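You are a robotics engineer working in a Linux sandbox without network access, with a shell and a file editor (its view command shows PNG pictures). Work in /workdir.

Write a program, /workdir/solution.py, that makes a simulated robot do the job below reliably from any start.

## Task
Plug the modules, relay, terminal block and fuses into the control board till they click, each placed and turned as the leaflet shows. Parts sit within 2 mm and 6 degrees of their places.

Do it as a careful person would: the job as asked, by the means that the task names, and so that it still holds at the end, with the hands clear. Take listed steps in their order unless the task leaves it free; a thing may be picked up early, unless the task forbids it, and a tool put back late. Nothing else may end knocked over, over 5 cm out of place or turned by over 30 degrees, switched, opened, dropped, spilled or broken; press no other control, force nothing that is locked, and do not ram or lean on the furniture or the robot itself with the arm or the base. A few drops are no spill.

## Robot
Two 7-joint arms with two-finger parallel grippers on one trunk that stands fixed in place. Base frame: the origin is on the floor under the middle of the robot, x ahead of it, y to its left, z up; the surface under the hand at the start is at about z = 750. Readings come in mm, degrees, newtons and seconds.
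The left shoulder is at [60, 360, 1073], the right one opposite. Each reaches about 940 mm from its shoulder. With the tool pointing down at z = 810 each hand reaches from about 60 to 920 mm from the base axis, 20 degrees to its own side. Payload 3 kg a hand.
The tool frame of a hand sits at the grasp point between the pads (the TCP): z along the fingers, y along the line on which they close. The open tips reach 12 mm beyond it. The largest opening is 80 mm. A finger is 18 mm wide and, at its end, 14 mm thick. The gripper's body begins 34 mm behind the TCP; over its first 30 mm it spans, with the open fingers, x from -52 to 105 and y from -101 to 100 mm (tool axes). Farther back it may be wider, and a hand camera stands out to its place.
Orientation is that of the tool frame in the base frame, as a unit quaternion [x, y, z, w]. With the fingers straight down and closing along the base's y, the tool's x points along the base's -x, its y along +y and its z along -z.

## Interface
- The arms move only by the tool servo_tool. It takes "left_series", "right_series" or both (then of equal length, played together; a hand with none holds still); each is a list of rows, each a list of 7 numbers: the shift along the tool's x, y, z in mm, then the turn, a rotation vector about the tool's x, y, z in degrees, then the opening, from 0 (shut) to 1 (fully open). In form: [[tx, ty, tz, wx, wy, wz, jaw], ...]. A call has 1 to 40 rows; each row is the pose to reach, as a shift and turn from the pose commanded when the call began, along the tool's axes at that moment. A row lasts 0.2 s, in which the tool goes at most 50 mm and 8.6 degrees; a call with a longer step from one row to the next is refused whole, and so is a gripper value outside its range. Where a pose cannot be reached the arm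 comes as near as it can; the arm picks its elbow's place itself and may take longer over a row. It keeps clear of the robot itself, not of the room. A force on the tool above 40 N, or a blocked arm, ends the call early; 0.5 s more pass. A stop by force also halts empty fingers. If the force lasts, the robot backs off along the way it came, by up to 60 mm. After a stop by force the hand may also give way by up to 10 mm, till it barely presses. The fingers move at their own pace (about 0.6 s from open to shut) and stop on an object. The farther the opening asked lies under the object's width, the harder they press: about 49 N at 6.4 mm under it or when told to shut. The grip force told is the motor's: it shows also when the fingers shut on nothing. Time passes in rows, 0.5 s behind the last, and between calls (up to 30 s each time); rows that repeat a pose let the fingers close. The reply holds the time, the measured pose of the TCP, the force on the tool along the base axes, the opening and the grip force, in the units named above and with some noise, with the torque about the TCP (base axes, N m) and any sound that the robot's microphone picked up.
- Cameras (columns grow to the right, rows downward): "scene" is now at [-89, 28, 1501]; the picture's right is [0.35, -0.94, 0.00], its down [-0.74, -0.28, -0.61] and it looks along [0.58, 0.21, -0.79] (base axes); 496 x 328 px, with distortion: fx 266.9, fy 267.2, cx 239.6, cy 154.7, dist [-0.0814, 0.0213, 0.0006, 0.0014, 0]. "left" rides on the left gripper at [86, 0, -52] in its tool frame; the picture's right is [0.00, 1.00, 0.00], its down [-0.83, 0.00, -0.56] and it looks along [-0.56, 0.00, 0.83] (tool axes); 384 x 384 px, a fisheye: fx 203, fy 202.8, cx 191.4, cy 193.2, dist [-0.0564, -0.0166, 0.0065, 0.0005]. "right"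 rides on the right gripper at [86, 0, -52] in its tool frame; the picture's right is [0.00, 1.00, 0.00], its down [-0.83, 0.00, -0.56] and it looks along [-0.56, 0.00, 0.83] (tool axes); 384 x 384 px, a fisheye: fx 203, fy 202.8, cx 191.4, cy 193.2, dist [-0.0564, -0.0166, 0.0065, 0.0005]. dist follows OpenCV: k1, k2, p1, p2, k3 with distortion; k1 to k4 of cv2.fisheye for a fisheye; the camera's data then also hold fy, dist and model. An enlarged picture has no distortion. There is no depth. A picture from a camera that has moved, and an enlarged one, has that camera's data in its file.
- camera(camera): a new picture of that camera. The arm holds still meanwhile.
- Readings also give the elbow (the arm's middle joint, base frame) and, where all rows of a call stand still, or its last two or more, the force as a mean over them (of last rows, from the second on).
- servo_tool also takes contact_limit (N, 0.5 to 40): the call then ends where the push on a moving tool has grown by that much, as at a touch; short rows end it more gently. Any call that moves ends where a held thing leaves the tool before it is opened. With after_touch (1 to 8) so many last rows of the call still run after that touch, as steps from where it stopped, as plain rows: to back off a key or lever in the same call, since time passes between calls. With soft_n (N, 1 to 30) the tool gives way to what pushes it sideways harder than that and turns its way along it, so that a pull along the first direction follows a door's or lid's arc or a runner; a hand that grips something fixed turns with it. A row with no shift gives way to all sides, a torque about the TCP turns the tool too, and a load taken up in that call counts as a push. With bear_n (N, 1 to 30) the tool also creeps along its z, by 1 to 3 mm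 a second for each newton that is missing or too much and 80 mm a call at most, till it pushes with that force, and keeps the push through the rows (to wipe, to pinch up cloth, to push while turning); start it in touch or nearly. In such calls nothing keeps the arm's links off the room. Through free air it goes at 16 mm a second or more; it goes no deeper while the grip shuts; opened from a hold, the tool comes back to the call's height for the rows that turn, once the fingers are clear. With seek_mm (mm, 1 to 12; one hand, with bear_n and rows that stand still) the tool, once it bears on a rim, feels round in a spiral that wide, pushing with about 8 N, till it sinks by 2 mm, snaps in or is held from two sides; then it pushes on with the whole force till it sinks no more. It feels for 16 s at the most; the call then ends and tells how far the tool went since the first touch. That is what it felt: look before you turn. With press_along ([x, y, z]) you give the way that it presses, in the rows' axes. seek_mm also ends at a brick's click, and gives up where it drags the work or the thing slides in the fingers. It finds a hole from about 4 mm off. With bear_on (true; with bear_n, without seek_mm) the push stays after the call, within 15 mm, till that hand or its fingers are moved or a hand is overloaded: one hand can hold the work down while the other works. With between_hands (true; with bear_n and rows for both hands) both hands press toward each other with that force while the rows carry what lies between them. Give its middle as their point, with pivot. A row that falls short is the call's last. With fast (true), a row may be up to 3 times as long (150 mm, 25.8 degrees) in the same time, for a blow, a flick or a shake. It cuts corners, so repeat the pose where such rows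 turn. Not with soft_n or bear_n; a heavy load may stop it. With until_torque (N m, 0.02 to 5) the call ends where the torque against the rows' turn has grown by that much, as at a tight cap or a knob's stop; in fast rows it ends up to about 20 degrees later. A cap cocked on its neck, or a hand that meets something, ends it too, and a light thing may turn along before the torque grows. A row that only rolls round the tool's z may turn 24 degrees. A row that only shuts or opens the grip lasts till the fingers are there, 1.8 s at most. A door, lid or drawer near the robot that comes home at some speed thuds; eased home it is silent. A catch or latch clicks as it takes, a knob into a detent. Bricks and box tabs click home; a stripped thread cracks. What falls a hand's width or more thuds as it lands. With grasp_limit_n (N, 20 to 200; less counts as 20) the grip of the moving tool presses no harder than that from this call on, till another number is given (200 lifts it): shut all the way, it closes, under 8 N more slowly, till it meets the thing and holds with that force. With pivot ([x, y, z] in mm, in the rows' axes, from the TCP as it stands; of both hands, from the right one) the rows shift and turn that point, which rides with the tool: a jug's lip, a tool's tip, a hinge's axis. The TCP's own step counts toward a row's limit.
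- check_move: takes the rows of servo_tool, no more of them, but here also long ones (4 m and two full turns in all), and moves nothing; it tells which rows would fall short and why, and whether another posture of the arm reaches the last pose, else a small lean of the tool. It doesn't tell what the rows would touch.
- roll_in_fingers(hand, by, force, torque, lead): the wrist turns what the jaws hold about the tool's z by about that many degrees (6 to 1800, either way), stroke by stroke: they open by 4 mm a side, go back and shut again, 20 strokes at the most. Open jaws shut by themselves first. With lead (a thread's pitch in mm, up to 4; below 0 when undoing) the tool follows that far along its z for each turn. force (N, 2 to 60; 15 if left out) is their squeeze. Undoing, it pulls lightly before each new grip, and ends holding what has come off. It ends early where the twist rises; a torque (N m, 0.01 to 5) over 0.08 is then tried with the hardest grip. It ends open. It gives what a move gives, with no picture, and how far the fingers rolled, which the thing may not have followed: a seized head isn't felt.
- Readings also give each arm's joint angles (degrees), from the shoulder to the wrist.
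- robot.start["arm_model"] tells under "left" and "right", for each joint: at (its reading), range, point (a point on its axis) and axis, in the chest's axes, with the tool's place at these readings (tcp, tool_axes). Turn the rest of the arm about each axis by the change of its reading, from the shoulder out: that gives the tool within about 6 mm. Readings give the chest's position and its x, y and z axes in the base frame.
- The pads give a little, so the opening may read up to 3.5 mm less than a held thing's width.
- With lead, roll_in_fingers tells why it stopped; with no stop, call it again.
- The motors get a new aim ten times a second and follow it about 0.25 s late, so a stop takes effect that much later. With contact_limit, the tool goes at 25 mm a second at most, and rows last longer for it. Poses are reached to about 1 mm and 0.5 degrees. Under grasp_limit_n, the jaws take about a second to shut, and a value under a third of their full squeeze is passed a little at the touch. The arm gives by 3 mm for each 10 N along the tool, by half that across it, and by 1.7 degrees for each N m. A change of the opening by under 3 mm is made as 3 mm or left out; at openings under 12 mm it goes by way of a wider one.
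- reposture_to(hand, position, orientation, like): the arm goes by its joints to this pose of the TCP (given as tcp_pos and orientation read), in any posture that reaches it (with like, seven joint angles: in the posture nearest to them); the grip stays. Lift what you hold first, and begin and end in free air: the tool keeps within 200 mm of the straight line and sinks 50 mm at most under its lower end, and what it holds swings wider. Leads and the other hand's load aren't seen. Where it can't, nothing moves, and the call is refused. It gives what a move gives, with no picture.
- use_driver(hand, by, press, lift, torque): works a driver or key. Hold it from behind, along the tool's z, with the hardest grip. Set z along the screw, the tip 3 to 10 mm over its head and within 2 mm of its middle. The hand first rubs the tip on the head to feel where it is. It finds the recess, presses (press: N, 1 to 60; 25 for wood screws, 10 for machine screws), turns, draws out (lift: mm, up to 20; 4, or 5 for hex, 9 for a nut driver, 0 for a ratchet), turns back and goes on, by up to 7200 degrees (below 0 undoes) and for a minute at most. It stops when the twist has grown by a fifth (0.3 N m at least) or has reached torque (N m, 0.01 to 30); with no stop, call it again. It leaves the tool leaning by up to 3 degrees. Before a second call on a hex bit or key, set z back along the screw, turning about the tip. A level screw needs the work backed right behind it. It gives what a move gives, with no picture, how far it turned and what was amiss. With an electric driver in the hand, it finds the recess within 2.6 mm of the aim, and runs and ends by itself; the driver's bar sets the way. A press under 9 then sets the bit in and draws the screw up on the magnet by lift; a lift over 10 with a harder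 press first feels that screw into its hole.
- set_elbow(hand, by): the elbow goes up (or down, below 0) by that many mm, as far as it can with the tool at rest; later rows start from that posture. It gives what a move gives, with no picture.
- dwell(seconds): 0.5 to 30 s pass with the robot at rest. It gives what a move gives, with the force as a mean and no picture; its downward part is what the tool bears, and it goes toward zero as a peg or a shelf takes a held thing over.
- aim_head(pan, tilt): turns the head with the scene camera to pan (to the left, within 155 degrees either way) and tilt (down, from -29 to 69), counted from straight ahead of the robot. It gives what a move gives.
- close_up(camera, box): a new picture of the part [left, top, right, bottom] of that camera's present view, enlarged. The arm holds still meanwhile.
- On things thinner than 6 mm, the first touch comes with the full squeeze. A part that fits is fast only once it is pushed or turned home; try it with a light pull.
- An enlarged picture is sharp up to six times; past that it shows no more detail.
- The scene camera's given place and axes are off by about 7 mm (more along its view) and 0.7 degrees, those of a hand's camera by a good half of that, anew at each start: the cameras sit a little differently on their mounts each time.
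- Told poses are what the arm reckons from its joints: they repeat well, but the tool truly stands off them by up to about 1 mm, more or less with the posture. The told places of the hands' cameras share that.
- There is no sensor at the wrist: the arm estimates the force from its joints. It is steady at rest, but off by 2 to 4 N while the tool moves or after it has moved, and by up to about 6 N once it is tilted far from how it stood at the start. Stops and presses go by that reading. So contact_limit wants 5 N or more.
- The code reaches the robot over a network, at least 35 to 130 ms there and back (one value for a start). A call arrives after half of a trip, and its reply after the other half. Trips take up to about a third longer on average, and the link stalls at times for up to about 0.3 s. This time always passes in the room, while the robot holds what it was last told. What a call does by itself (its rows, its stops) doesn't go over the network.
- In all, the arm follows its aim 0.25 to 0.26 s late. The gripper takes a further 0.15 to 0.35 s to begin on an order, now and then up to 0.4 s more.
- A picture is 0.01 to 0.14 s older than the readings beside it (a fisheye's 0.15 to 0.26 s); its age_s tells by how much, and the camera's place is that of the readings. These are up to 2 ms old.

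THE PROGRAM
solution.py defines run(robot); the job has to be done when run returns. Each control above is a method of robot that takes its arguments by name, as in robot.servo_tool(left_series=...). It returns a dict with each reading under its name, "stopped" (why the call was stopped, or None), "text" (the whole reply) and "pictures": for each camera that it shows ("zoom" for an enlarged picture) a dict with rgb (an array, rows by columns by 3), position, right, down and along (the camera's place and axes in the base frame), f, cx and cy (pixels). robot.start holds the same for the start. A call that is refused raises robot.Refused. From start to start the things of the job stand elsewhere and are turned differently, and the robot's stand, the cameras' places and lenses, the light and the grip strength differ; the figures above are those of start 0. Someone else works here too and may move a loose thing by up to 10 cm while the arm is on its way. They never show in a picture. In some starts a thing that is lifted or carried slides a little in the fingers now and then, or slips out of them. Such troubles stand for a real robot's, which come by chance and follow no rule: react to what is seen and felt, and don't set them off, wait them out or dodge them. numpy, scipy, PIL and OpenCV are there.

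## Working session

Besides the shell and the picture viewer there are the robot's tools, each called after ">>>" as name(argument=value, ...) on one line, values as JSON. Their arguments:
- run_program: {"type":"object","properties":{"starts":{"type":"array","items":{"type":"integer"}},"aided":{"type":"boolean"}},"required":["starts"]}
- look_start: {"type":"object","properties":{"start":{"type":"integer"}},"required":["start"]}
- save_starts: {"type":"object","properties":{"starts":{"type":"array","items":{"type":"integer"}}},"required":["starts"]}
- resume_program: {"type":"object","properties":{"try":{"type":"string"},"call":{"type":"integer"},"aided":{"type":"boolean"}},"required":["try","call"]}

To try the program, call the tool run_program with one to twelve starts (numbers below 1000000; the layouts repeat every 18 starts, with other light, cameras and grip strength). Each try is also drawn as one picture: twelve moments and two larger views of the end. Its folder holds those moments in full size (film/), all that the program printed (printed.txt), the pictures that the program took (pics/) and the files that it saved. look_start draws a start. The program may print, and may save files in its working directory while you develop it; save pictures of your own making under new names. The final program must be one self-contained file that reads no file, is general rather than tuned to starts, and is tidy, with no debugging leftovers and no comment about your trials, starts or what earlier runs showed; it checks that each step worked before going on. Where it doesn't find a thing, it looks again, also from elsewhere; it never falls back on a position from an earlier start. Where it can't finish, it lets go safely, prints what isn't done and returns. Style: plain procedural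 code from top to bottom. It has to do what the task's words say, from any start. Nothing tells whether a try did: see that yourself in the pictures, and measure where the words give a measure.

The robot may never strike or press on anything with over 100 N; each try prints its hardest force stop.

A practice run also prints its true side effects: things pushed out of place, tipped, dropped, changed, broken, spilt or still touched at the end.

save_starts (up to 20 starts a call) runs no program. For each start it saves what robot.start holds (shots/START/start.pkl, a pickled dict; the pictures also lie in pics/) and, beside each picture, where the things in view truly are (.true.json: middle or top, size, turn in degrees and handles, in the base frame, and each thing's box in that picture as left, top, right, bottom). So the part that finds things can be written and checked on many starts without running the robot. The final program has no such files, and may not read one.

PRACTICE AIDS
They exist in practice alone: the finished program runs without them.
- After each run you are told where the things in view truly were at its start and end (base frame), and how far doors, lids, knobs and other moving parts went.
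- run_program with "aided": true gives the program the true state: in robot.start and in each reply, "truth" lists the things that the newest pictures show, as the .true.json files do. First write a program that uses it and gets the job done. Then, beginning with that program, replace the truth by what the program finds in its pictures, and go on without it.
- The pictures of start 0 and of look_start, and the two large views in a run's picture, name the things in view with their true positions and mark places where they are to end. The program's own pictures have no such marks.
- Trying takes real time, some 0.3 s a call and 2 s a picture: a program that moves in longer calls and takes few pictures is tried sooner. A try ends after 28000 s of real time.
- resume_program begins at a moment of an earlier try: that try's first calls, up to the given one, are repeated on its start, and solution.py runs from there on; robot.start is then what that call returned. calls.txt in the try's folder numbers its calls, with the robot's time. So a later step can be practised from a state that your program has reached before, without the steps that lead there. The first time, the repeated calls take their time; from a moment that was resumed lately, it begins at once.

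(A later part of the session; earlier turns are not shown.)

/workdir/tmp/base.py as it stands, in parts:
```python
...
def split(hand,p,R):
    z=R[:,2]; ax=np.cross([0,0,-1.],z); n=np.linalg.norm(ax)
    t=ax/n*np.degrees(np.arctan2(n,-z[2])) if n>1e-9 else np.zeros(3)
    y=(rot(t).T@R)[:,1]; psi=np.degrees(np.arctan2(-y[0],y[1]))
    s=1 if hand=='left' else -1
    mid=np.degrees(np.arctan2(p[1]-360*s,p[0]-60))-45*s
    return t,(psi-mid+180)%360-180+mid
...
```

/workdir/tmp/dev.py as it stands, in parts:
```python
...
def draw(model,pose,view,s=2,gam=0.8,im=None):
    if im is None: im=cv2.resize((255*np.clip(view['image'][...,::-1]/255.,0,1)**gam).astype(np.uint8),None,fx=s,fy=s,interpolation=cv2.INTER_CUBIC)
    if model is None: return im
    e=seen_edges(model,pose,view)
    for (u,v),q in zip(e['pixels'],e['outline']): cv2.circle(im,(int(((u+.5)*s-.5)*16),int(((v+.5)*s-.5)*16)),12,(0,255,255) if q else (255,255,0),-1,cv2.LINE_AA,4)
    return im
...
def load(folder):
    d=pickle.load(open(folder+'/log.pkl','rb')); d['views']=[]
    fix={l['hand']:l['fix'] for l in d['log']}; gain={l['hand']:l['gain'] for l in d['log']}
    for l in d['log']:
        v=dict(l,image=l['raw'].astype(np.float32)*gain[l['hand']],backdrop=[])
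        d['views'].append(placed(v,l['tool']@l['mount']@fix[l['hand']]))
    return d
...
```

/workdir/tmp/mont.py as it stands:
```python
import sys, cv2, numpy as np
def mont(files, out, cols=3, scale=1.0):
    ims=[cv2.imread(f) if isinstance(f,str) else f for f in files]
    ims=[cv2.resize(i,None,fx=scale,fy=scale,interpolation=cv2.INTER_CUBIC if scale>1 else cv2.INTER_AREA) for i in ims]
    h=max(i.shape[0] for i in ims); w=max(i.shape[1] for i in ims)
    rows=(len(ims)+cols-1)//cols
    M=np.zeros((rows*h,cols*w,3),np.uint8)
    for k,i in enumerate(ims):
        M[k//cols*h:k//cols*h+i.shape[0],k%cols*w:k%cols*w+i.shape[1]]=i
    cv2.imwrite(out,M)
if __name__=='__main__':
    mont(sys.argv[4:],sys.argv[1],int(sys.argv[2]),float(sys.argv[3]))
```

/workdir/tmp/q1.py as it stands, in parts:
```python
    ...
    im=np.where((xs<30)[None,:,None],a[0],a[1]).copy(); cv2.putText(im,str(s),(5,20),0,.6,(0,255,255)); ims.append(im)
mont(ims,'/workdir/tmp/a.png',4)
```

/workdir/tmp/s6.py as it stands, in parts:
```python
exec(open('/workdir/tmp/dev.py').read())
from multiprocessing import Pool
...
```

View /workdir/runs/017_start12/film.png

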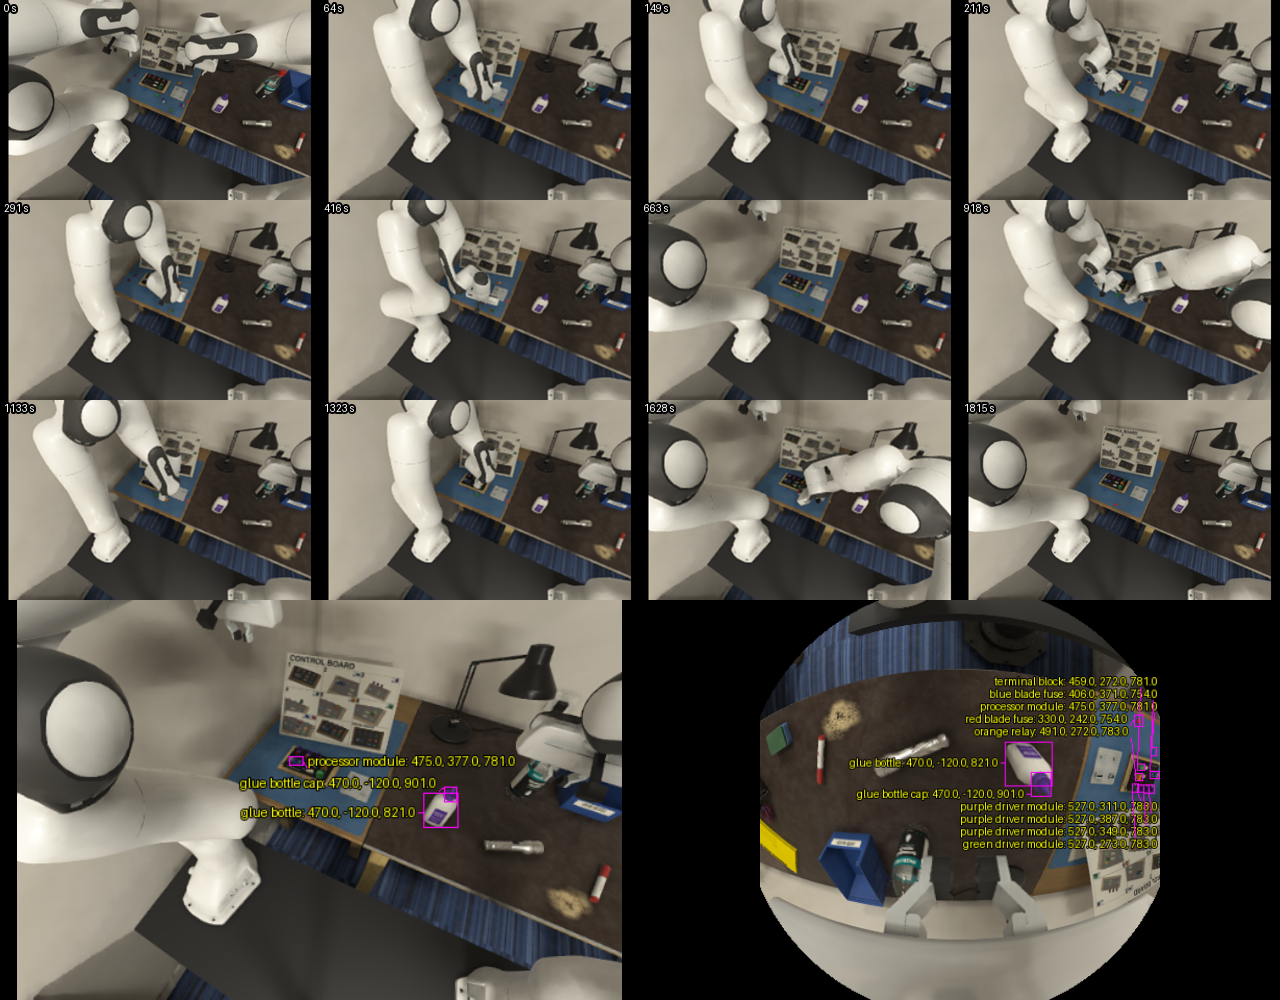

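```bash
cd /workdir && tail -c +8900 runs/017_start12/said.txt | grep -v '^plan\|^held' | cut -c1-200 | head -c 6500; python3 - <<'E'
import pickle
d=pickle.load(open('/workdir/runs/017_start12/log.pkl','rb'))
import collections
print(collections.Counter((t[1]) for t in d['txt']))
for i,t in enumerate(d['txt']):
    L=[l for l in t[3].split('\n') if any(k in l for k in('stopped','heard','slip','left the','refus'))]
    if L and 'snap' not in ' '.join(L): print(i,t[0],t[1],[l[:130] for l in L])
E
```

```text
,94.8] 19.0
locate 1 [2.8,0.8,0.6,-1.,-0.2,0.3] 2.25
locate 2 [-0.1,-0.1,0.1,-0.1,-0.3,-0.3] 1.96
down [0.4,-0.5,-0.3,0.2,0.2,-0.] None [-1.6,1.,1.1]
gap 18.0 19.0 [-1.6,0.4,1.2]
locate 1 [-0.7,-0.4,0.2,1.1,1.1,-1.4] 2.41
locate 2 [-0.8,0.8,0.6,-0.5,0.7,-0.7] 2.41
down [-0.,0.1,-0.4,-0.1,0.3,0.1] None [-1.1,1.1,1.8]
gap 14.5 15.5 [-0.7,0.4,1.8]
over [0.7,-0.8,8.2,0.1,0.,0.1]
7.3:1 7.0:3 7.0:4 6.4:6 6.1:9 6.0:12 [0.9,-0.8]
over [0.2,-1.4,7.8,-0.3,0.3,-0.1]
7.1:1 7.0:3 6.5:4 6.5:6 6.2:8 6.2:11 6.2:13 [0.3,-1.5]
over [-0.1,0.6,7.9,0.,-0.1,-0.3]
7.9:2 7.9:4 7.8:7 7.8:10 7.8:12 [-0.,0.5]
over [0.1,-1.4,8.2,-0.1,-0.1,0.2]
7.5:1 6.8:2 6.7:4 6.3:6 6.2:10 6.2:12 [0.3,-1.1]
over [-0.1,2.,8.,0.4,-0.1,0.4]
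7.0:-0 6.1:-0 4.8:-0 3.8:0 2.5:0 1.8:1 1.5:3 1.4:7 1.4:9 1.4:12 1.4:14 1.4:17 1.4:20 1.4:22 1.4:25 1.4:27 1.3:30 1.3:32 1.3:32 1.0:35 [0.1,2.8]
set down [140.5,-104.7,25.9] 14.5
===== relay 1128
locate 1 [0.4,1.1,-0.1,-0.5,-0.7,0.1] 2.31
locate 2 [-0.8,-7.1,3.7,1.5,109.5,142.3] 1.84
locate 1 [1.1,8.3,-4.1,-1.1,-109.2,-142.1] 1.89
locate 1 [-0.9,-1.6,-0.2,0.,0.,-0.6] 2.37
locate 2 [0.1,0.4,0.8,-0.1,-0.,0.2] 2.28
down [0.3,-0.3,0.1,0.3,-0.3,0.1] None [0.6,0.2,-1.6]
gap 14.5 15.5 [0.6,0.2,-1.4]
over [-0.3,-0.1,7.5,0.,-0.2,0.]
7.0:1 6.5:2 5.9:4 5.7:5 5.1:7 4.8:10 4.7:11 4.5:14 4.5:17 4.5:19 4.5:22 4.5:25 4.5:27 4.5:30 4.4:32 4.4:35 [0.4,-0.2]
over [0.8,0.5,7.2,-0.2,0.,-0.]
6.9:2 6.0:3 5.8:5 5.8:8 5.8:11 5.8:13 [0.9,-0.]
over [-0.3,-0.6,7.5,0.3,0.2,-0.1]
7.0:0 6.8:1 5.8:3 5.8:4 5.8:7 5.8:9 5.8:12 [0.6,0.1]
over [0.9,0.7,7.7,-0.3,0.1,-0.1]
7.1:1 6.9:1 5.7:4 5.7:5 5.3:7 5.3:10 5.3:12 [0.8,0.1]
over [-0.6,-2.,7.9,0.2,0.1,0.]
7.0:-0 6.0:0 6.0:2 6.0:5 6.0:7 6.0:10 5.9:13 [-0.5,-1.8]
set down [140.3,-105.1,26.2] 14.5
===== relay 1256
locate 1 [0.9,0.6,-0.6,2.2,0.6,-0.] 2.35
locate 2 [-0.2,1.1,1.8,0.8,0.4,-0.4] 2.23
down [0.,0.1,-0.2,0.1,0.2,-0.] None [0.,1.2,-1.3]
gap 14.5 15.5 [0.2,1.3,-1.2]
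over [-0.4,0.2,7.7,-0.,-0.1,-0.1]
7.1:1 6.8:2 6.2:3 5.9:4 5.5:6 5.2:9 5.2:10 4.8:12 [0.2,0.2]
over [0.5,1.3,8.,0.3,0.,0.1]
7.0:-1 6.1:0 6.1:2 6.1:5 6.1:7 6.1:10 6.1:12 [0.7,1.5]
over [0.6,-0.,7.1,0.1,-0.1,0.2]
5.8:0 5.4:2 5.3:3 5.3:6 5.3:9 5.3:11 5.3:14 [0.7,-0.2]
over [-0.4,0.4,7.9,0.2,0.3,-0.1]
7.4:1 7.0:2 6.1:4 5.8:6 5.5:7 5.2:10 5.2:10 5.1:14 [-0.2,0.2]
over [0.4,-1.8,7.7,0.4,-0.1,-0.2]
6.7:-0 6.7:2 6.7:5 6.7:8 6.7:10 6.6:13 [0.6,-1.9]
set down [142.3,-105.,27.1] 14.5
===== relay 1347
locate 1 [0.1,-1.7,-1.2,-6.,0.4,-0.2] 2.26
locate 2 [-0.2,2.1,0.,6.2,-1.,-0.5] 1.91
down [0.5,0.3,-0.,0.,-0.,0.4] None [1.,-0.4,-1.3]
gap 14.5 15.5 [1.,-0.5,-1.3]
over [0.2,-0.,7.6,-0.3,0.3,0.2]
6.6:-1 5.8:-0 5.3:1 4.6:3 4.5:4 4.2:5 4.2:6 4.1:11 4.1:11 4.0:14 4.0:17 3.8:20 3.8:23 3.8:26 3.7:28 3.6:31 3.3:33 1.1:29 [0.3,0.7]
over [-0.6,0.5,7.6,0.,0.,0.1]
6.6:-1 5.8:1 5.3:2 4.7:4 4.6:5 3.7:7 3.7:8 3.3:11 3.1:12 2.8:15 2.8:16 2.7:19 2.7:21 2.7:24 2.7:27 2.7:29 2.6:32 2.6:35 [-0.1,0.2]
over [0.1,-1.3,7.9,0.5,-0.,-0.3]
6.6:-0 5.7:-0 5.0:0 5.0:2 4.5:2 4.0:5 4.0:6 4.0:8 4.0:11 4.0:13 3.8:16 3.8:19 3.7:21 3.6:24 3.6:27 3.4:29 3.2:32 3.1:34 [0.,-1.4]
over [0.,1.2,7.6,-0.4,0.2,0.1]
7.1:1 7.1:2 6.1:4 5.9:5 5.9:7 5.9:10 5.8:13 [0.2,1.1]
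over [-0.6,-1.2,7.2,-0.,0.,-0.4]
7.2:0 6.6:2 5.9:3 5.7:5 5.2:7 5.2:11 5.2:13 [-0.2,-0.9]
set down [140.9,-104.4,26.2] 14.5
===== relay 1475
locate 1 [0.9,0.4,-0.1,-1.8,0.9,0.6] 2.29
locate 2 [-0.1,1.9,-0.5,6.1,-1.1,-0.2] 1.99
down [0.1,-0.3,0.5,-0.,-0.1,0.2] None [0.,0.7,-1.]
gap 14.5 15.5 [-0.1,0.9,-1.7]
over [0.4,0.1,6.9,-0.3,0.2,0.2]
6.2:0 5.4:1 5.2:2 4.5:2 4.2:4 4.0:6 3.8:9 3.8:12 3.8:15 3.8:18 3.7:20 3.7:23 3.6:25 3.5:28 3.5:28 3.3:30 -0.9:24* [-0.1,0.3]
end [0.6,0.6,-1.6,1.3,0.7,-0.8]
===== terminal block 1519
locate 1 [1.4,0.7,0.3,-3.8,-2.6,-0.] 1.95
locate 2 [0.7,-1.5,1.5,-1.6,-0.3,1.6] 1.63
down [-0.2,-0.4,0.2,0.1,0.2,0.3] None [-1.5,1.6,1.7]
gap 19.7 21.0 [-1.6,1.6,1.7]
locate 1 [-1.4,-1.8,0.3,1.1,-0.3,-2.1] 1.71
locate 2 [0.3,-0.1,-0.,0.1,0.,0.] 1.65
down [0.1,0.4,-0.3,-0.2,0.1,-0.2] None [-0.6,2.4,1.5]
gap 20.0 21.0 [-0.7,2.3,1.7]
over [0.2,-0.1,9.1,-0.2,-0.4,-0.3]
8.1:0 6.8:-0 6.0:-0 5.3:0 5.0:2 3.6:2 2.2:2 1.9:2 0.8:2 0.8:4 0.7:7 0.7:10 0.7:13 0.7:15 0.6:18 0.6:21 0.5:23 0.5:26 0.5:26 -0.7:27* [0.4,0.1]
end [0.4,0.1,-0.6,0.1,-1.5,-0.2]
===== red fuse 1600
locate 1 [4.3,-0.8,0.6,-95.3,152.3,4.6] 2.31
locate 2 [-0.4,0.6,-1.,0.1,-0.1,0.] 2.21
down [0.2,-0.3,0.5,-0.1,-0.2,-0.] None [-2.2,1.4,1.5]
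gap 17.1 18.3 [-2.2,1.4,1.6]
locate 1 [2.3,-3.9,-2.8,1.1,-2.7,2.5] 2.61
no taking 17.1
set down [100.8,-109.8,32.3] 17.1
===== red fuse 1634
locate 1 [5.5,3.6,-29.1,28.2,-72.3,-146.2] 2.09
locate 1 [-4.9,5.3,4.2,35.6,-104.9,136.9] 2.53
locate 1 [0.1,2.,1.8,1.1,-1.1,0.4] 2.26
locate 2 [0.2,-0.3,0.3,82.,-159.1,16.5] 1.69
down [0.1,-0.2,-0.8,-0.2,-0.3,0.1] None [-2.1,1.8,0.9]
gap 17.1 18.3 [-1.5,1.7,1.3]
locate 1 [-2.,1.,0.4,-3.4,0.7,-0.6] 2.39
locate 2 [4.8,-4.,-3.9,-1.5,-4.5,3.8] 2.37
no taking 17.1
set down [100.,-109.4,34.1] 17.1
===== red fuse 1691
locate 1 [-3.2,14.6,-25.1,39.1,-150.8,-65.5] 2.4
locate 1 [0.9,-0.6,0.7,-9.5,-4.6,-0.2] 2.18
locate 2 [-0.3,0.4,-0.2,-85.1,157.8,-11.3] 2.23
down [-0.2,0.1,-0.2,0.1,-0.,0.] None [-2.,1.6,3.5]
gap 17.1 18.3 [-2.1,0.5,3.7]
locate 1 [-0.9,-2.5,-2.1,-9.6,126.8,127.] 2.35
no taking 17.1
set down [100.4,-109.6,33.5] 17.1
===== red fuse 1726
locate 1 [4.8,3.2,5.2,-38.9,-79.9,-40.5] -0.83
===== red fuse 1742
locate 1 [1.7,-0.6,-1.4,-87.7,122.5,-95.8] 1.91
locate 2 [-1.,1.1,0.4,54.3,40.3,-0.5] 2.15
down [0.1,0.1,2.5,0.,0.,-0.] stop [-0.7,0.4,2.9]
gap 18.0 19.1 [-0.9,0.5,2.9]
set down [122.9,-123.3,14.2] 18.0
===== red fuse 1772
locate 1 [0.2,1.,0.2,-13.4,-9.7,0.9] 2.28
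locate 1 [-0.4,0.2,0.5,14.9,10.3,0.3] 2.16
locate 1 [0.3,-0.4,0.3,-7.6,-5.6,-0.1] 2.33
locate 2 [0.3,-0.4,-1.1,-2.,-1.4,0.1] 2.28
down [-0.3,0.5,0.2,0.1,-0.,-0.] None [-2.9,1.3,2.3]
gap 17.1 18.3 [-2.1,2.3,2.3]
set down [118.8,-133.8,57.1] 0.0
Counter({'servo_tool': 900, 'reposture_to': 156})
16 0 processor reposture_to ['stopped (left hand): the held thing left the tool; the commanded pose is now the measured one']
136 1 purple driver servo_tool ["stopped in row 2 (left hand): the force on the tool changed by as much as was asked; the commanded pose now lies on the row's line"]
184 2 purple driver servo_tool ['stopped in row 1 (left hand): the arm was blocked; the commanded pose is now the measured one']
199 2 purple driver servo_tool ["stopped in row 2 (left hand): the force on the tool changed by as much as was asked; the commanded pose now lies on the row's line"]
266 3 purple driver servo_tool ["stopped in row 2 (left hand): the force on the tool changed by as much as was asked; the commanded pose now lies on the row's line"]
288 3 purple driver reposture_to ['stopped (left hand): the held thing left the tool; the commanded pose is now the measured one']
300 3 purple driver servo_tool ["stopped in row 2 (right hand): the force on the tool changed by as much as was asked; the commanded pose now lies on the row's lin"]
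311 3 purple driver servo_tool ["stopped in row 2 (right hand): the force on the tool changed by as much as was asked; the commanded pose now lies on the row's lin"]
403 3 purple driver servo_tool ["stopped in row 2 (left hand): the force on the tool changed by as much as was asked; the commanded pose now lies on the row's line"]
608 5 relay servo_tool ["stopped in row 2 (left hand): the force on the tool changed by as much as was asked; the commanded pose now lies on the row's line"]
805 5 relay servo_tool ['stopped in row 3 (left hand): the force on the tool passed its limit at 40 N (the readings are from after the stop); the commanded']
976 7 red fuse servo_tool ["stopped in row 3 (right hand): the force on the tool changed by as much as was asked; the commanded pose now lies on the row's lin"]
997 7 red fuse servo_tool ["stopped in row 2 (right hand): the force on the tool changed by as much as was asked; the commanded pose now lies on the row's lin"]
1013 7 red fuse servo_tool ["stopped in row 3 (right hand): the force on the tool changed by as much as was asked; the commanded pose now lies on the row's lin"]
1028 7 red fuse servo_tool ["stopped in row 2 (right hand): the force on the tool changed by as much as was asked; the commanded pose now lies on the row's lin"]
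1047 7 red fuse reposture_to ['stopped (right hand): the held thing left the tool; the commanded pose is now the measured one']
```

```bash
cd /workdir && cat > tmp/push.py <<'E'
import pickle,sys,re,numpy as np
np.set_printoptions(precision=1,suppress=True,linewidth=200)
d=pickle.load(open(sys.argv[1]+'/log.pkl','rb'))
def val(t,k):
    m=re.search(k+r': (\[.*?\])',t); return np.array(eval(m.group(1))) if m else None
T=d['txt']; a,b=int(sys.argv[2]),int(sys.argv[3])
if b==0:
    print([(i,t[0]) for i,t in enumerate(T) if 'snap' in t[3]]); print(T[a][3]); sys.exit()
p0=f0=None
for i in range(a,b):
    t=T[i][3]; p=val(t,'left_tcp_pos'); f=val(t,'left_mean force'); q=val(t,'left_ft_torque')
    if p0 is None: p0=p
    print(i,p-p0,f,val(t,'left_wrist_force'),(q*100).round(),'snap' if 'snap' in t else '',T[i][2] or '')
E
python3 tmp/push.py runs/017_start12 60 0
```

```text
[(46, '0 processor'), (175, '1 purple driver'), (251, '2 purple driver'), (433, '3 purple driver'), (510, '4 green driver'), (910, '5 relay'), (958, '6 terminal block')]
clock: 188.7
left_tcp_pos: [400.1, 449.2, 1230.6]
left_orientation: [0.001, 1.0, 0.0, 0.001]
left_wrist_force: [1.2, 1.3, -1.6]
left_ft_torque: [-0.13, 0.16, 0.17]
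left_finger_gap: 25.2
left_gripper_force: 0.0
left_joint angles: [-14.2, -37.1, -0.3, 130.0, -0.2, 86.9, -14.6]
left_elbow: [-61.1, 330.0, 1374.8]
right_tcp_pos: [385.6, 230.1, 830.6]
right_orientation: [0.655, -0.651, -0.271, -0.27]
right_wrist_force: [0.0, -2.6, -0.3]
right_ft_torque: [0.0, 0.38, -0.22]
right_finger_gap: 19.7
right_gripper_force: 38.8
right_joint angles: [62.8, 36.4, -0.9, 108.0, 105.7, 20.8, -127.1]
right_elbow: [176.9, -135.1, 1279.0]
chest position: [0.2, -0.1, 1073.3]
chest axes: [[1.0, 0.0, 0.0], [0.0, 1.0, 0.0], [0.0, 0.0, 1.0]]
head pan, tilt: [26.3, 53.0]
```

```bash
cd /workdir && for r in "33 48" "161 177" "238 253" "416 435" "892 912" "937 960"; do python3 tmp/push.py runs/017_start12 $r | cut -c1-110; echo; done
```

```text
33 [0. 0. 0.] None [-1.3  0.7 -0.6] [ 3. 26. 15.]  
34 [0. 0. 0.] [-1.3  0.7 -0.4] [-1.5  0.4 -0.5] [ 4. 26. 14.]  
35 [-0.3  0.1 -0.7] [-1.1 -0.1  0. ] [-1.2  0.  -0.1] [-4. 26. 16.]  
36 [ 0.  -0.2 -1.4] [-2.6  1.8  1.7] [-2.6  2.1  1.5] [-8. 26. 14.]  
37 [-0.1 -0.2 -1.5] [-2.2  0.4  2.8] [-2.1  0.4  2.9] [-10.  24.  14.]  
38 [-0.3  0.  -2.3] [-2.9  0.8  4.2] [-2.7  0.8  4.4] [-8. 23. 13.]  
39 [-0.3  0.  -2.3] [-3.3  0.7  5.7] [-3.2  0.5  5.7] [-9. 22. 13.]  
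40 [-0.3  0.  -2.7] [-4.3  0.1  8.3] [-4.7  0.1  8.3] [-4. 21. 14.]  
41 [-0.3  0.1 -2.8] [-5.2  0.3 10.8] [-5.2  0.3 10.8] [-5. 25. 14.]  
42 [-0.1  0.1 -2.7] [-6.1  0.5 13.3] [-5.8  0.3 13. ] [-16.  23.  16.]  
43 [-0.4  0.6 -3.5] [-6.6  1.5 14.2] [-6.6  1.5 13.8] [-13.  28.  14.]  
44 [-0.3  0.6 -3.6] [-8.2  3.3 16.1] [-8.2  3.3 16.3] [-14.  34.  12.]  
45 [-0.1  0.6 -4.9] [-7.9  3.5 14.7] [-7.9  3.4 14.7] [-7. 28.  4.]  
46 [-0.3  0.6 -6.9] [-8.3  3.1 12.8] [-8.3  3.  12.3] [-3. 19.  2.] snap 
47 [-0.3  0.6 -7. ] [-5.8  2.9  4.3] [-5.8  2.8  4.3] [-2. 12.  2.]  

161 [0. 0. 0.] None [ 1.   1.3 -0.8] [-13.  15.  13.]  
162 [0.1 0.  0. ] [ 1.1  1.2 -0.9] [ 1.   1.3 -0.8] [-13.  15.  13.]  
163 [ 0.5  0.6 -0.8] [1.  2.8 0.8] [1.3 3.2 0.5] [-6.  6. 13.]  
164 [ 0.4  0.5 -1.4] [1.  1.9 2.1] [1.1 1.8 1.9] [-13.   7.  10.]  
165 [ 0.2  0.7 -2.3] [1.4 2.1 3.2] [1.5 1.9 3.1] [-16.  14.  11.]  
166 [ 0.2  0.7 -2.5] [0.8 2.1 4.7] [0.8 2.2 4.6] [-18.  14.  11.]  
167 [ 0.7  0.6 -2.7] [0.3 2.  6.7] [0.5 2.  6.6] [-18.  15.   8.]  
168 [ 0.7  0.6 -2.7] [-0.3  2.   7.8] [-0.4  2.2  7.6] [-19.  15.   8.]  
169 [ 0.8  0.6 -3.1] [0.2 3.  9.5] [0.3 3.3 9.4] [-18.   8.  12.]  
170 [ 0.7  0.5 -4.1] [0.5 3.2 9.5] [0.5 3.2 9.6] [-18.  11.  14.]  
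171 [ 0.8  0.5 -4.3] [-0.1  3.2 10.8] [-0.1  3.1 10.9] [-17.  11.  16.]  
172 [ 0.7  0.4 -4.7] [-2.5  2.  12.9] [-2.7  2.1 13. ] [-14.  21.  13.]  
173 [ 0.7  0.4 -5.2] [-3.3  1.6 15.6] [-3.3  1.6 15.7] [-11.  26.  11.]  
174 [ 0.7  0.4 -5.2] [-3.8  1.6 16.8] [-3.7  1.9 16.8] [-15.  27.   9.]  
175 [ 0.8  0.6 -7.8] [-2.2  2.1 12.1] [-2.2  2.2 11.5] [-21.  20.  12.] snap 
176 [ 0.8  0.6 -7.8] [2.7 3.3 3.6] [2.8 3.4 3.3] [-23.  12.  11.]  

238 [0. 0. 0.] [ 1.8  0.8 -1.6] [ 1.7  1.  -1.6] [-8. 15.  8.]  
239 [ 0.1  0.  -0.5] [1.7 0.8 0.2] [1.9 0.9 0.4] [-10.  17.   9.]  
240 [ 0.   0.1 -1.1] [1.5 0.8 1.4] [1.6 0.8 1.5] [-10.  20.   9.]  
241 [ 0.2  0.1 -1.7] [1.1 0.9 2.3] [1.  0.8 2.3] [-10.  18.  12.]  
242 [ 0.2  0.1 -1.9] [0.4 0.9 3.9] [0.4 0.8 3.9] [-8. 21. 13.]  
243 [ 0.2  0.  -2.4] [0.1 0.9 5.8] [0.1 0.8 5.8] [-8. 25. 13.]  
244 [ 0.4 -0.1 -2.9] [-0.7  0.9  8.2] [-0.9  1.   8.3] [-7. 28. 12.]  
245 [ 0.3 -0.1 -2.9] [0.5 2.  8.7] [0.3 1.9 8.7] [-2. 25. 13.]  
246 [ 0.3 -0.1 -2.9] [-0.5  2.1 11.1] [-0.5  2.2 11.3] [-4. 25. 11.]  
247 [ 0.3 -0.1 -2.9] [-1.5  2.3 13.6] [-1.5  2.2 13.5] [-4. 25. 11.]  
248 [ 0.3 -0.1 -2.9] [-2.5  2.4 16.1] [-2.6  2.5 16.2] [-5. 25. 12.]  
249 [ 0.3 -0.2 -3.1] [-3.5  2.5 18.6] [-3.6  2.6 18.4] [-6. 26. 11.]  
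250 [ 0.3 -0.2 -3.1] [-6.8  1.6 21.9] [-6.9  1.7 22. ] [-8. 26. 10.]  
251 [ 0.5 -0.1 -7.2] [-1.   2.  13.3] [-0.8  1.8 12.9] [-4. 25.  9.] snap 
252 [ 0.5 -0.1 -7.2] [2.  1.7 3.7] [2.  1.7 3.6] [-5. 15.  9.]  

416 [0. 0. 0.] None [ 1.5 -0.4 -0.1] [15. 16. 10.]  
417 [ 0.  -0.1  0. ] [ 1.3  0.1 -0.1] [ 1.1  0.4 -0.1] [15. 16. 11.]  
418 [ 0.1 -0.1 -0.4] [1.6 0.2 1.2] [1.9 0.  1.4] [15. 16.  7.]  
419 [ 0.3  0.  -1.1] [ 0.9 -0.   3.4] [0.8 0.1 3.5] [11.  8.  7.]  
420 [ 0.3  0.  -1.3] [0.4 0.  4.7] [ 0.5 -0.1  4.8] [13. 12.  7.]  
421 [ 0.2 -0.1 -1.8] [-0.1  0.3  6.4] [-0.2  0.4  6.5] [10.  9.  8.]  
422 [ 0.1 -0.1 -1.8] [1.  1.2 7.1] [1.  1.3 7.3] [11.  5.  8.]  
423 [ 0.2 -0.1 -1.9] [0.4 1.4 9.3] [0.4 1.5 9.3] [10.  7.  8.]  
424 [ 0.2 -0.1 -2.2] [-0.5  1.3 11.5] [-0.5  1.5 11.7] [12.  6.  8.]  
425 [ 0.4  0.  -2.7] [-1.4  1.4 14. ] [-1.4  1.3 14.1] [14.  9.  8.]  
426 [ 0.4  0.  -2.8] [-1.7  1.4 14.4] [-1.7  1.6 14.5] [12.  7.  8.]  
427 [ 0.4  0.  -2.8] [-2.8  1.8 17.1] [-2.8  1.9 17. ] [10.  5.  5.]  
428 [ 0.4  0.  -2.9] [-3.7  2.  19.6] [-3.9  1.9 19.8] [11.  4.  5.]  
429 [ 0.3  0.  -2.9] [-4.6  2.2 22.1] [-4.5  2.3 22. ] [9. 6. 3.]  
430 [ 0.3  0.1 -2.9] [-5.5  2.5 24.6] [-5.5  2.5 24.5] [9. 6. 3.]  
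431 [ 0.3  0.1 -3. ] [-6.4  2.5 27.1] [-6.4  2.4 27. ] [12.  7.  3.]  
432 [ 0.3  0.1 -3. ] [-7.4  2.5 29.6] [-7.4  2.6 29.6] [10.  5.  2.]  
433 [ 0.3  0.  -7.5] [-3.   1.9 21.2] [-3.   1.7 20.5] [ 6. -6.  8.] snap 
434 [ 0.3  0.  -7.5] [0.8 1.1 7.3] [0.7 1.1 7.5] [  3. -16.   7.]  

892 [0. 0. 0.] None [ 1.7  1.6 -0.9] [-9. 13. -2.]  
893 [-0.1  0.   0. ] [ 1.6  1.7 -1.1] [ 1.6  1.6 -1.1] [-10.  13.  -2.]  
894 [-0.2  0.9 -0.6] [ 1.   4.4 -0.8] [ 0.6  5.1 -1. ] [-13.  -7.  15.]  
895 [ 0.1  0.7 -1.4] [-0.1  5.6 -0.3] [ 0.   5.8 -0.3] [-22.  -5.  16.]  
896 [-0.1  0.7 -1.6] [1.8 4.9 0.4] [1.8 5.  0.6] [-25.  -9.  16.]  
897 [ 0.   0.8 -2.3] [0.7 6.8 1.1] [0.5 6.8 0.9] [-13.  -7.  14.]  
898 [ 0.1  0.8 -2.6] [0.4 4.7 2.9] [1.  4.6 3.1] [-14.  -8.  12.]  
899 [ 0.1  0.8 -2.8] [0.5 4.5 5. ] [0.5 4.6 4.9] [-16.  -8.  11.]  
900 [ 0.1  0.8 -3. ] [-0.5  4.8  7.9] [-0.6  4.9  7.7] [-13.  -9.  13.]  
901 [ 0.1  0.8 -3. ] [-1.3  5.1 10.8] [-1.3  5.2 10.7] [-11.  -5.  13.]  
902 [ 0.1  0.8 -3. ] [-4.4  4.1 14.1] [-4.5  4.  14.3] [-8.  0. 16.]  
903 [ 0.1  0.8 -3. ] [-5.3  4.3 16.7] [-5.4  4.3 16.6] [-8.  2. 16.]  
904 [ 0.1  0.8 -3.1] [-6.2  4.6 19.2] [-6.2  4.6 19.3] [-7.  4. 17.]  
905 [ 0.1  0.8 -3.1] [-7.   4.8 21.7] [-6.9  4.9 21.5] [-5.  6. 18.]  
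906 [ 0.   0.8 -3.2] [-7.9  5.1 24.3] [-7.8  5.1 24.2] [-3.  7. 19.]  
907 [-0.1  0.7 -3.3] [-8.8  5.4 26.9] [-8.8  5.5 26.8] [-1.  7. 19.]  
908 [-0.1  0.7 -3.3] [-8.8  5.5 26.8] [-8.9  5.3 26.6] [-2.  6. 19.]  
909 [-0.2  0.7 -3.5] [-9.7  5.7 29.3] [-9.7  5.9 29.3] [-2.  8. 21.]  
910 [-0.5  0.2 -7.7] [-6.5  4.1 22.4] [-6.6  4.2 22.6] [3. 0. 9.] snap 
911 [-0.5  0.2 -7.7] [-1.4  2.6  6.8] [-1.7  2.7  7.3] [  2. -13.  10.]  

937 [0. 0. 0.] None [ 0.2  1.8 -0.7] [-16.   0.  10.]  
938 [0. 0. 0.] [ 0.3  1.9 -0.8] [ 0.4  1.7 -0.7] [-15.   1.  10.]  
939 [-0.1  0.  -1. ] [ 0.2  0.9 -0.5] [ 0.3  0.9 -0.3] [-5. -1.  8.]  
940 [ 0.  -0.2 -2.3] [-0.   1.2 -0.9] [-0.1  1.1 -1. ] [-9. -7. 10.]  
941 [-0.1 -0.2 -3.1] [ 0.2  1.6 -1.1] [ 0.3  1.4 -1. ] [-19.  -2.  12.]  
942 [ 0.1  0.  -3.8] [-0.1  2.1 -0.6] [ 0.   2.1 -0.6] [-16. -10.  10.]  
943 [ 0.3  0.2 -4.1] [-0.3  2.7  0.9] [-0.1  2.8  1.3] [-23. -16.  13.]  
944 [ 0.2  0.1 -5.5] [1.8 3.8 0.7] [1.7 3.7 0.4] [-30. -28.  18.]  
945 [ 0.   0.2 -6.9] [1.5 3.2 0.7] [1.5 3.1 0.7] [-21. -26.  15.]  
946 [ 0.   0.2 -7.2] [1.4 3.2 0.8] [1.3 3.3 1. ] [-22. -26.  16.]  
947 [ 0.1  0.1 -8.3] [0.8 3.3 1.3] [0.8 3.1 1.1] [-11. -31.  14.]  
948 [ 0.1  0.1 -8.3] [0.1 3.6 3.6] [0.  3.6 3.5] [-12. -30.  14.]  
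949 [ 0.1  0.1 -8.4] [-0.7  3.8  6.3] [-0.7  3.8  6.4] [-11. -28.  12.]  
950 [ 0.1  0.1 -8.4] [-1.6  4.1  9.1] [-1.8  4.   9. ] [-11. -28.  12.]  
951 [ 0.1  0.1 -8.4] [-2.3  4.3 11.7] [-2.3  4.3 11.7] [ -9. -23.  11.]  
952 [ 0.3  0.1 -8.4] [-3.   4.5 14.3] [-2.9  4.4 14.3] [ -8. -22.  12.]  
953 [ 0.3  0.1 -8.5] [-4.1  4.7 17.2] [-4.1  4.6 17.2] [ -9. -21.  14.]  
954 [ 0.3  0.1 -8.5] [-5.   4.9 20. ] [-5.1  5.  20. ] [ -9. -19.  16.]  
955 [ 0.3  0.1 -8.6] [-5.8  5.1 22.6] [-5.6  5.4 22.5] [-10. -16.  16.]  
956 [ 0.3  0.1 -8.6] [-6.5  5.3 24.9] [-6.6  5.4 25.2] [ -8. -16.  17.]  
957 [ 0.3  0.1 -8.6] [-6.5  5.4 25.2] [-6.6  5.4 25. ] [-10. -15.  18.]  
958 [ 0.   0.2 -9.8] [-7.5  5.7 26.1] [-7.5  5.8 25.9] [ -8. -31.  17.] snap 
959 [ 0.   0.2 -9.8] [-3.3  2.6  7.1] [-3.5  2.6  7.5] [-14. -44.  20.]  
```

```bash
cd /workdir && cat > tmp/v1.py <<'E'
exec(open('/workdir/tmp/dev.py').read())
d=load(sys.argv[1]); V=d['views']
if len(sys.argv)==2:
    last=None
    for i,v in enumerate(V):
        if v['tag']!=last: print('\n',v['tag'],end=': '); last=v['tag']
        if 'dist' not in v and v['gap']<70: print('%d%s%.0f'%(i,v['hand'][0],v['gap']),end=' ')
else:
    ims=[]
    for i in map(int,sys.argv[2:]):
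        im=draw(None,None,V[i],1); cv2.putText(im,str(i),(5,20),0,.6,(0,255,255)); ims.append(im)
    mont(ims,'/workdir/tmp/a.png',4)
E
python3 tmp/v1.py runs/017_start12 | cut -c1-330 | tail -5
```

```text
 3 purple driver: 130l32 131l29 132r32 133r32 134l21 135l21 138l12 139l12 140l12 141l12 142l12 143l12 144l12 145l12 146l12 147l12 148l12 149l12 150l12 151l12 152l12 153l12 154r32 155r32 158l12 159l12 160l12 161l12 162l12 163l12 164l12 165l12 166l12 167l12 168l12 169l12 170l12 171l12 172l12 173l12 174l12 175l12 176r32 177r32 180l
 4 green driver: 209r32 210r32 211l21 212l21 213l10 214l10 215l10 216l10 217l18 
 5 relay: 218r29 219r29 220l25 221l25 222l14 223l14 224l14 225l14 226l14 227l26 228l26 229r25 230l26 231l26 232l14 233l14 234l14 235l14 236l14 237l26 238l26 239l14 240l14 241l14 242l14 243l14 244l26 245l26 246l14 247l14 248l14 249l14 250l14 251l26 252l26 253l14 254l23 
 6 terminal block: 255r25 256r25 257l32 258l32 259l20 260l28 
 7 red fuse: 261r29 262r29 263l16 264r29 265l16 266r29 267r29 268l16 269l16 270r29 271r29 272r29 273l16 274r29 277l16 278l16 279l16 280l16 281l16 282l16 283l16 284l16 285r29 286r29 287r30 288r30 289r30 290r30 293l16 294l16 295l16 296l16 297l16 298l16 299l16 300l16 
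```

```bash
cd /workdir && python3 tmp/v1.py runs/017_start12 212 213 221 222 253 258 259 261 262 263 269 289
```

```text
(no output)
```

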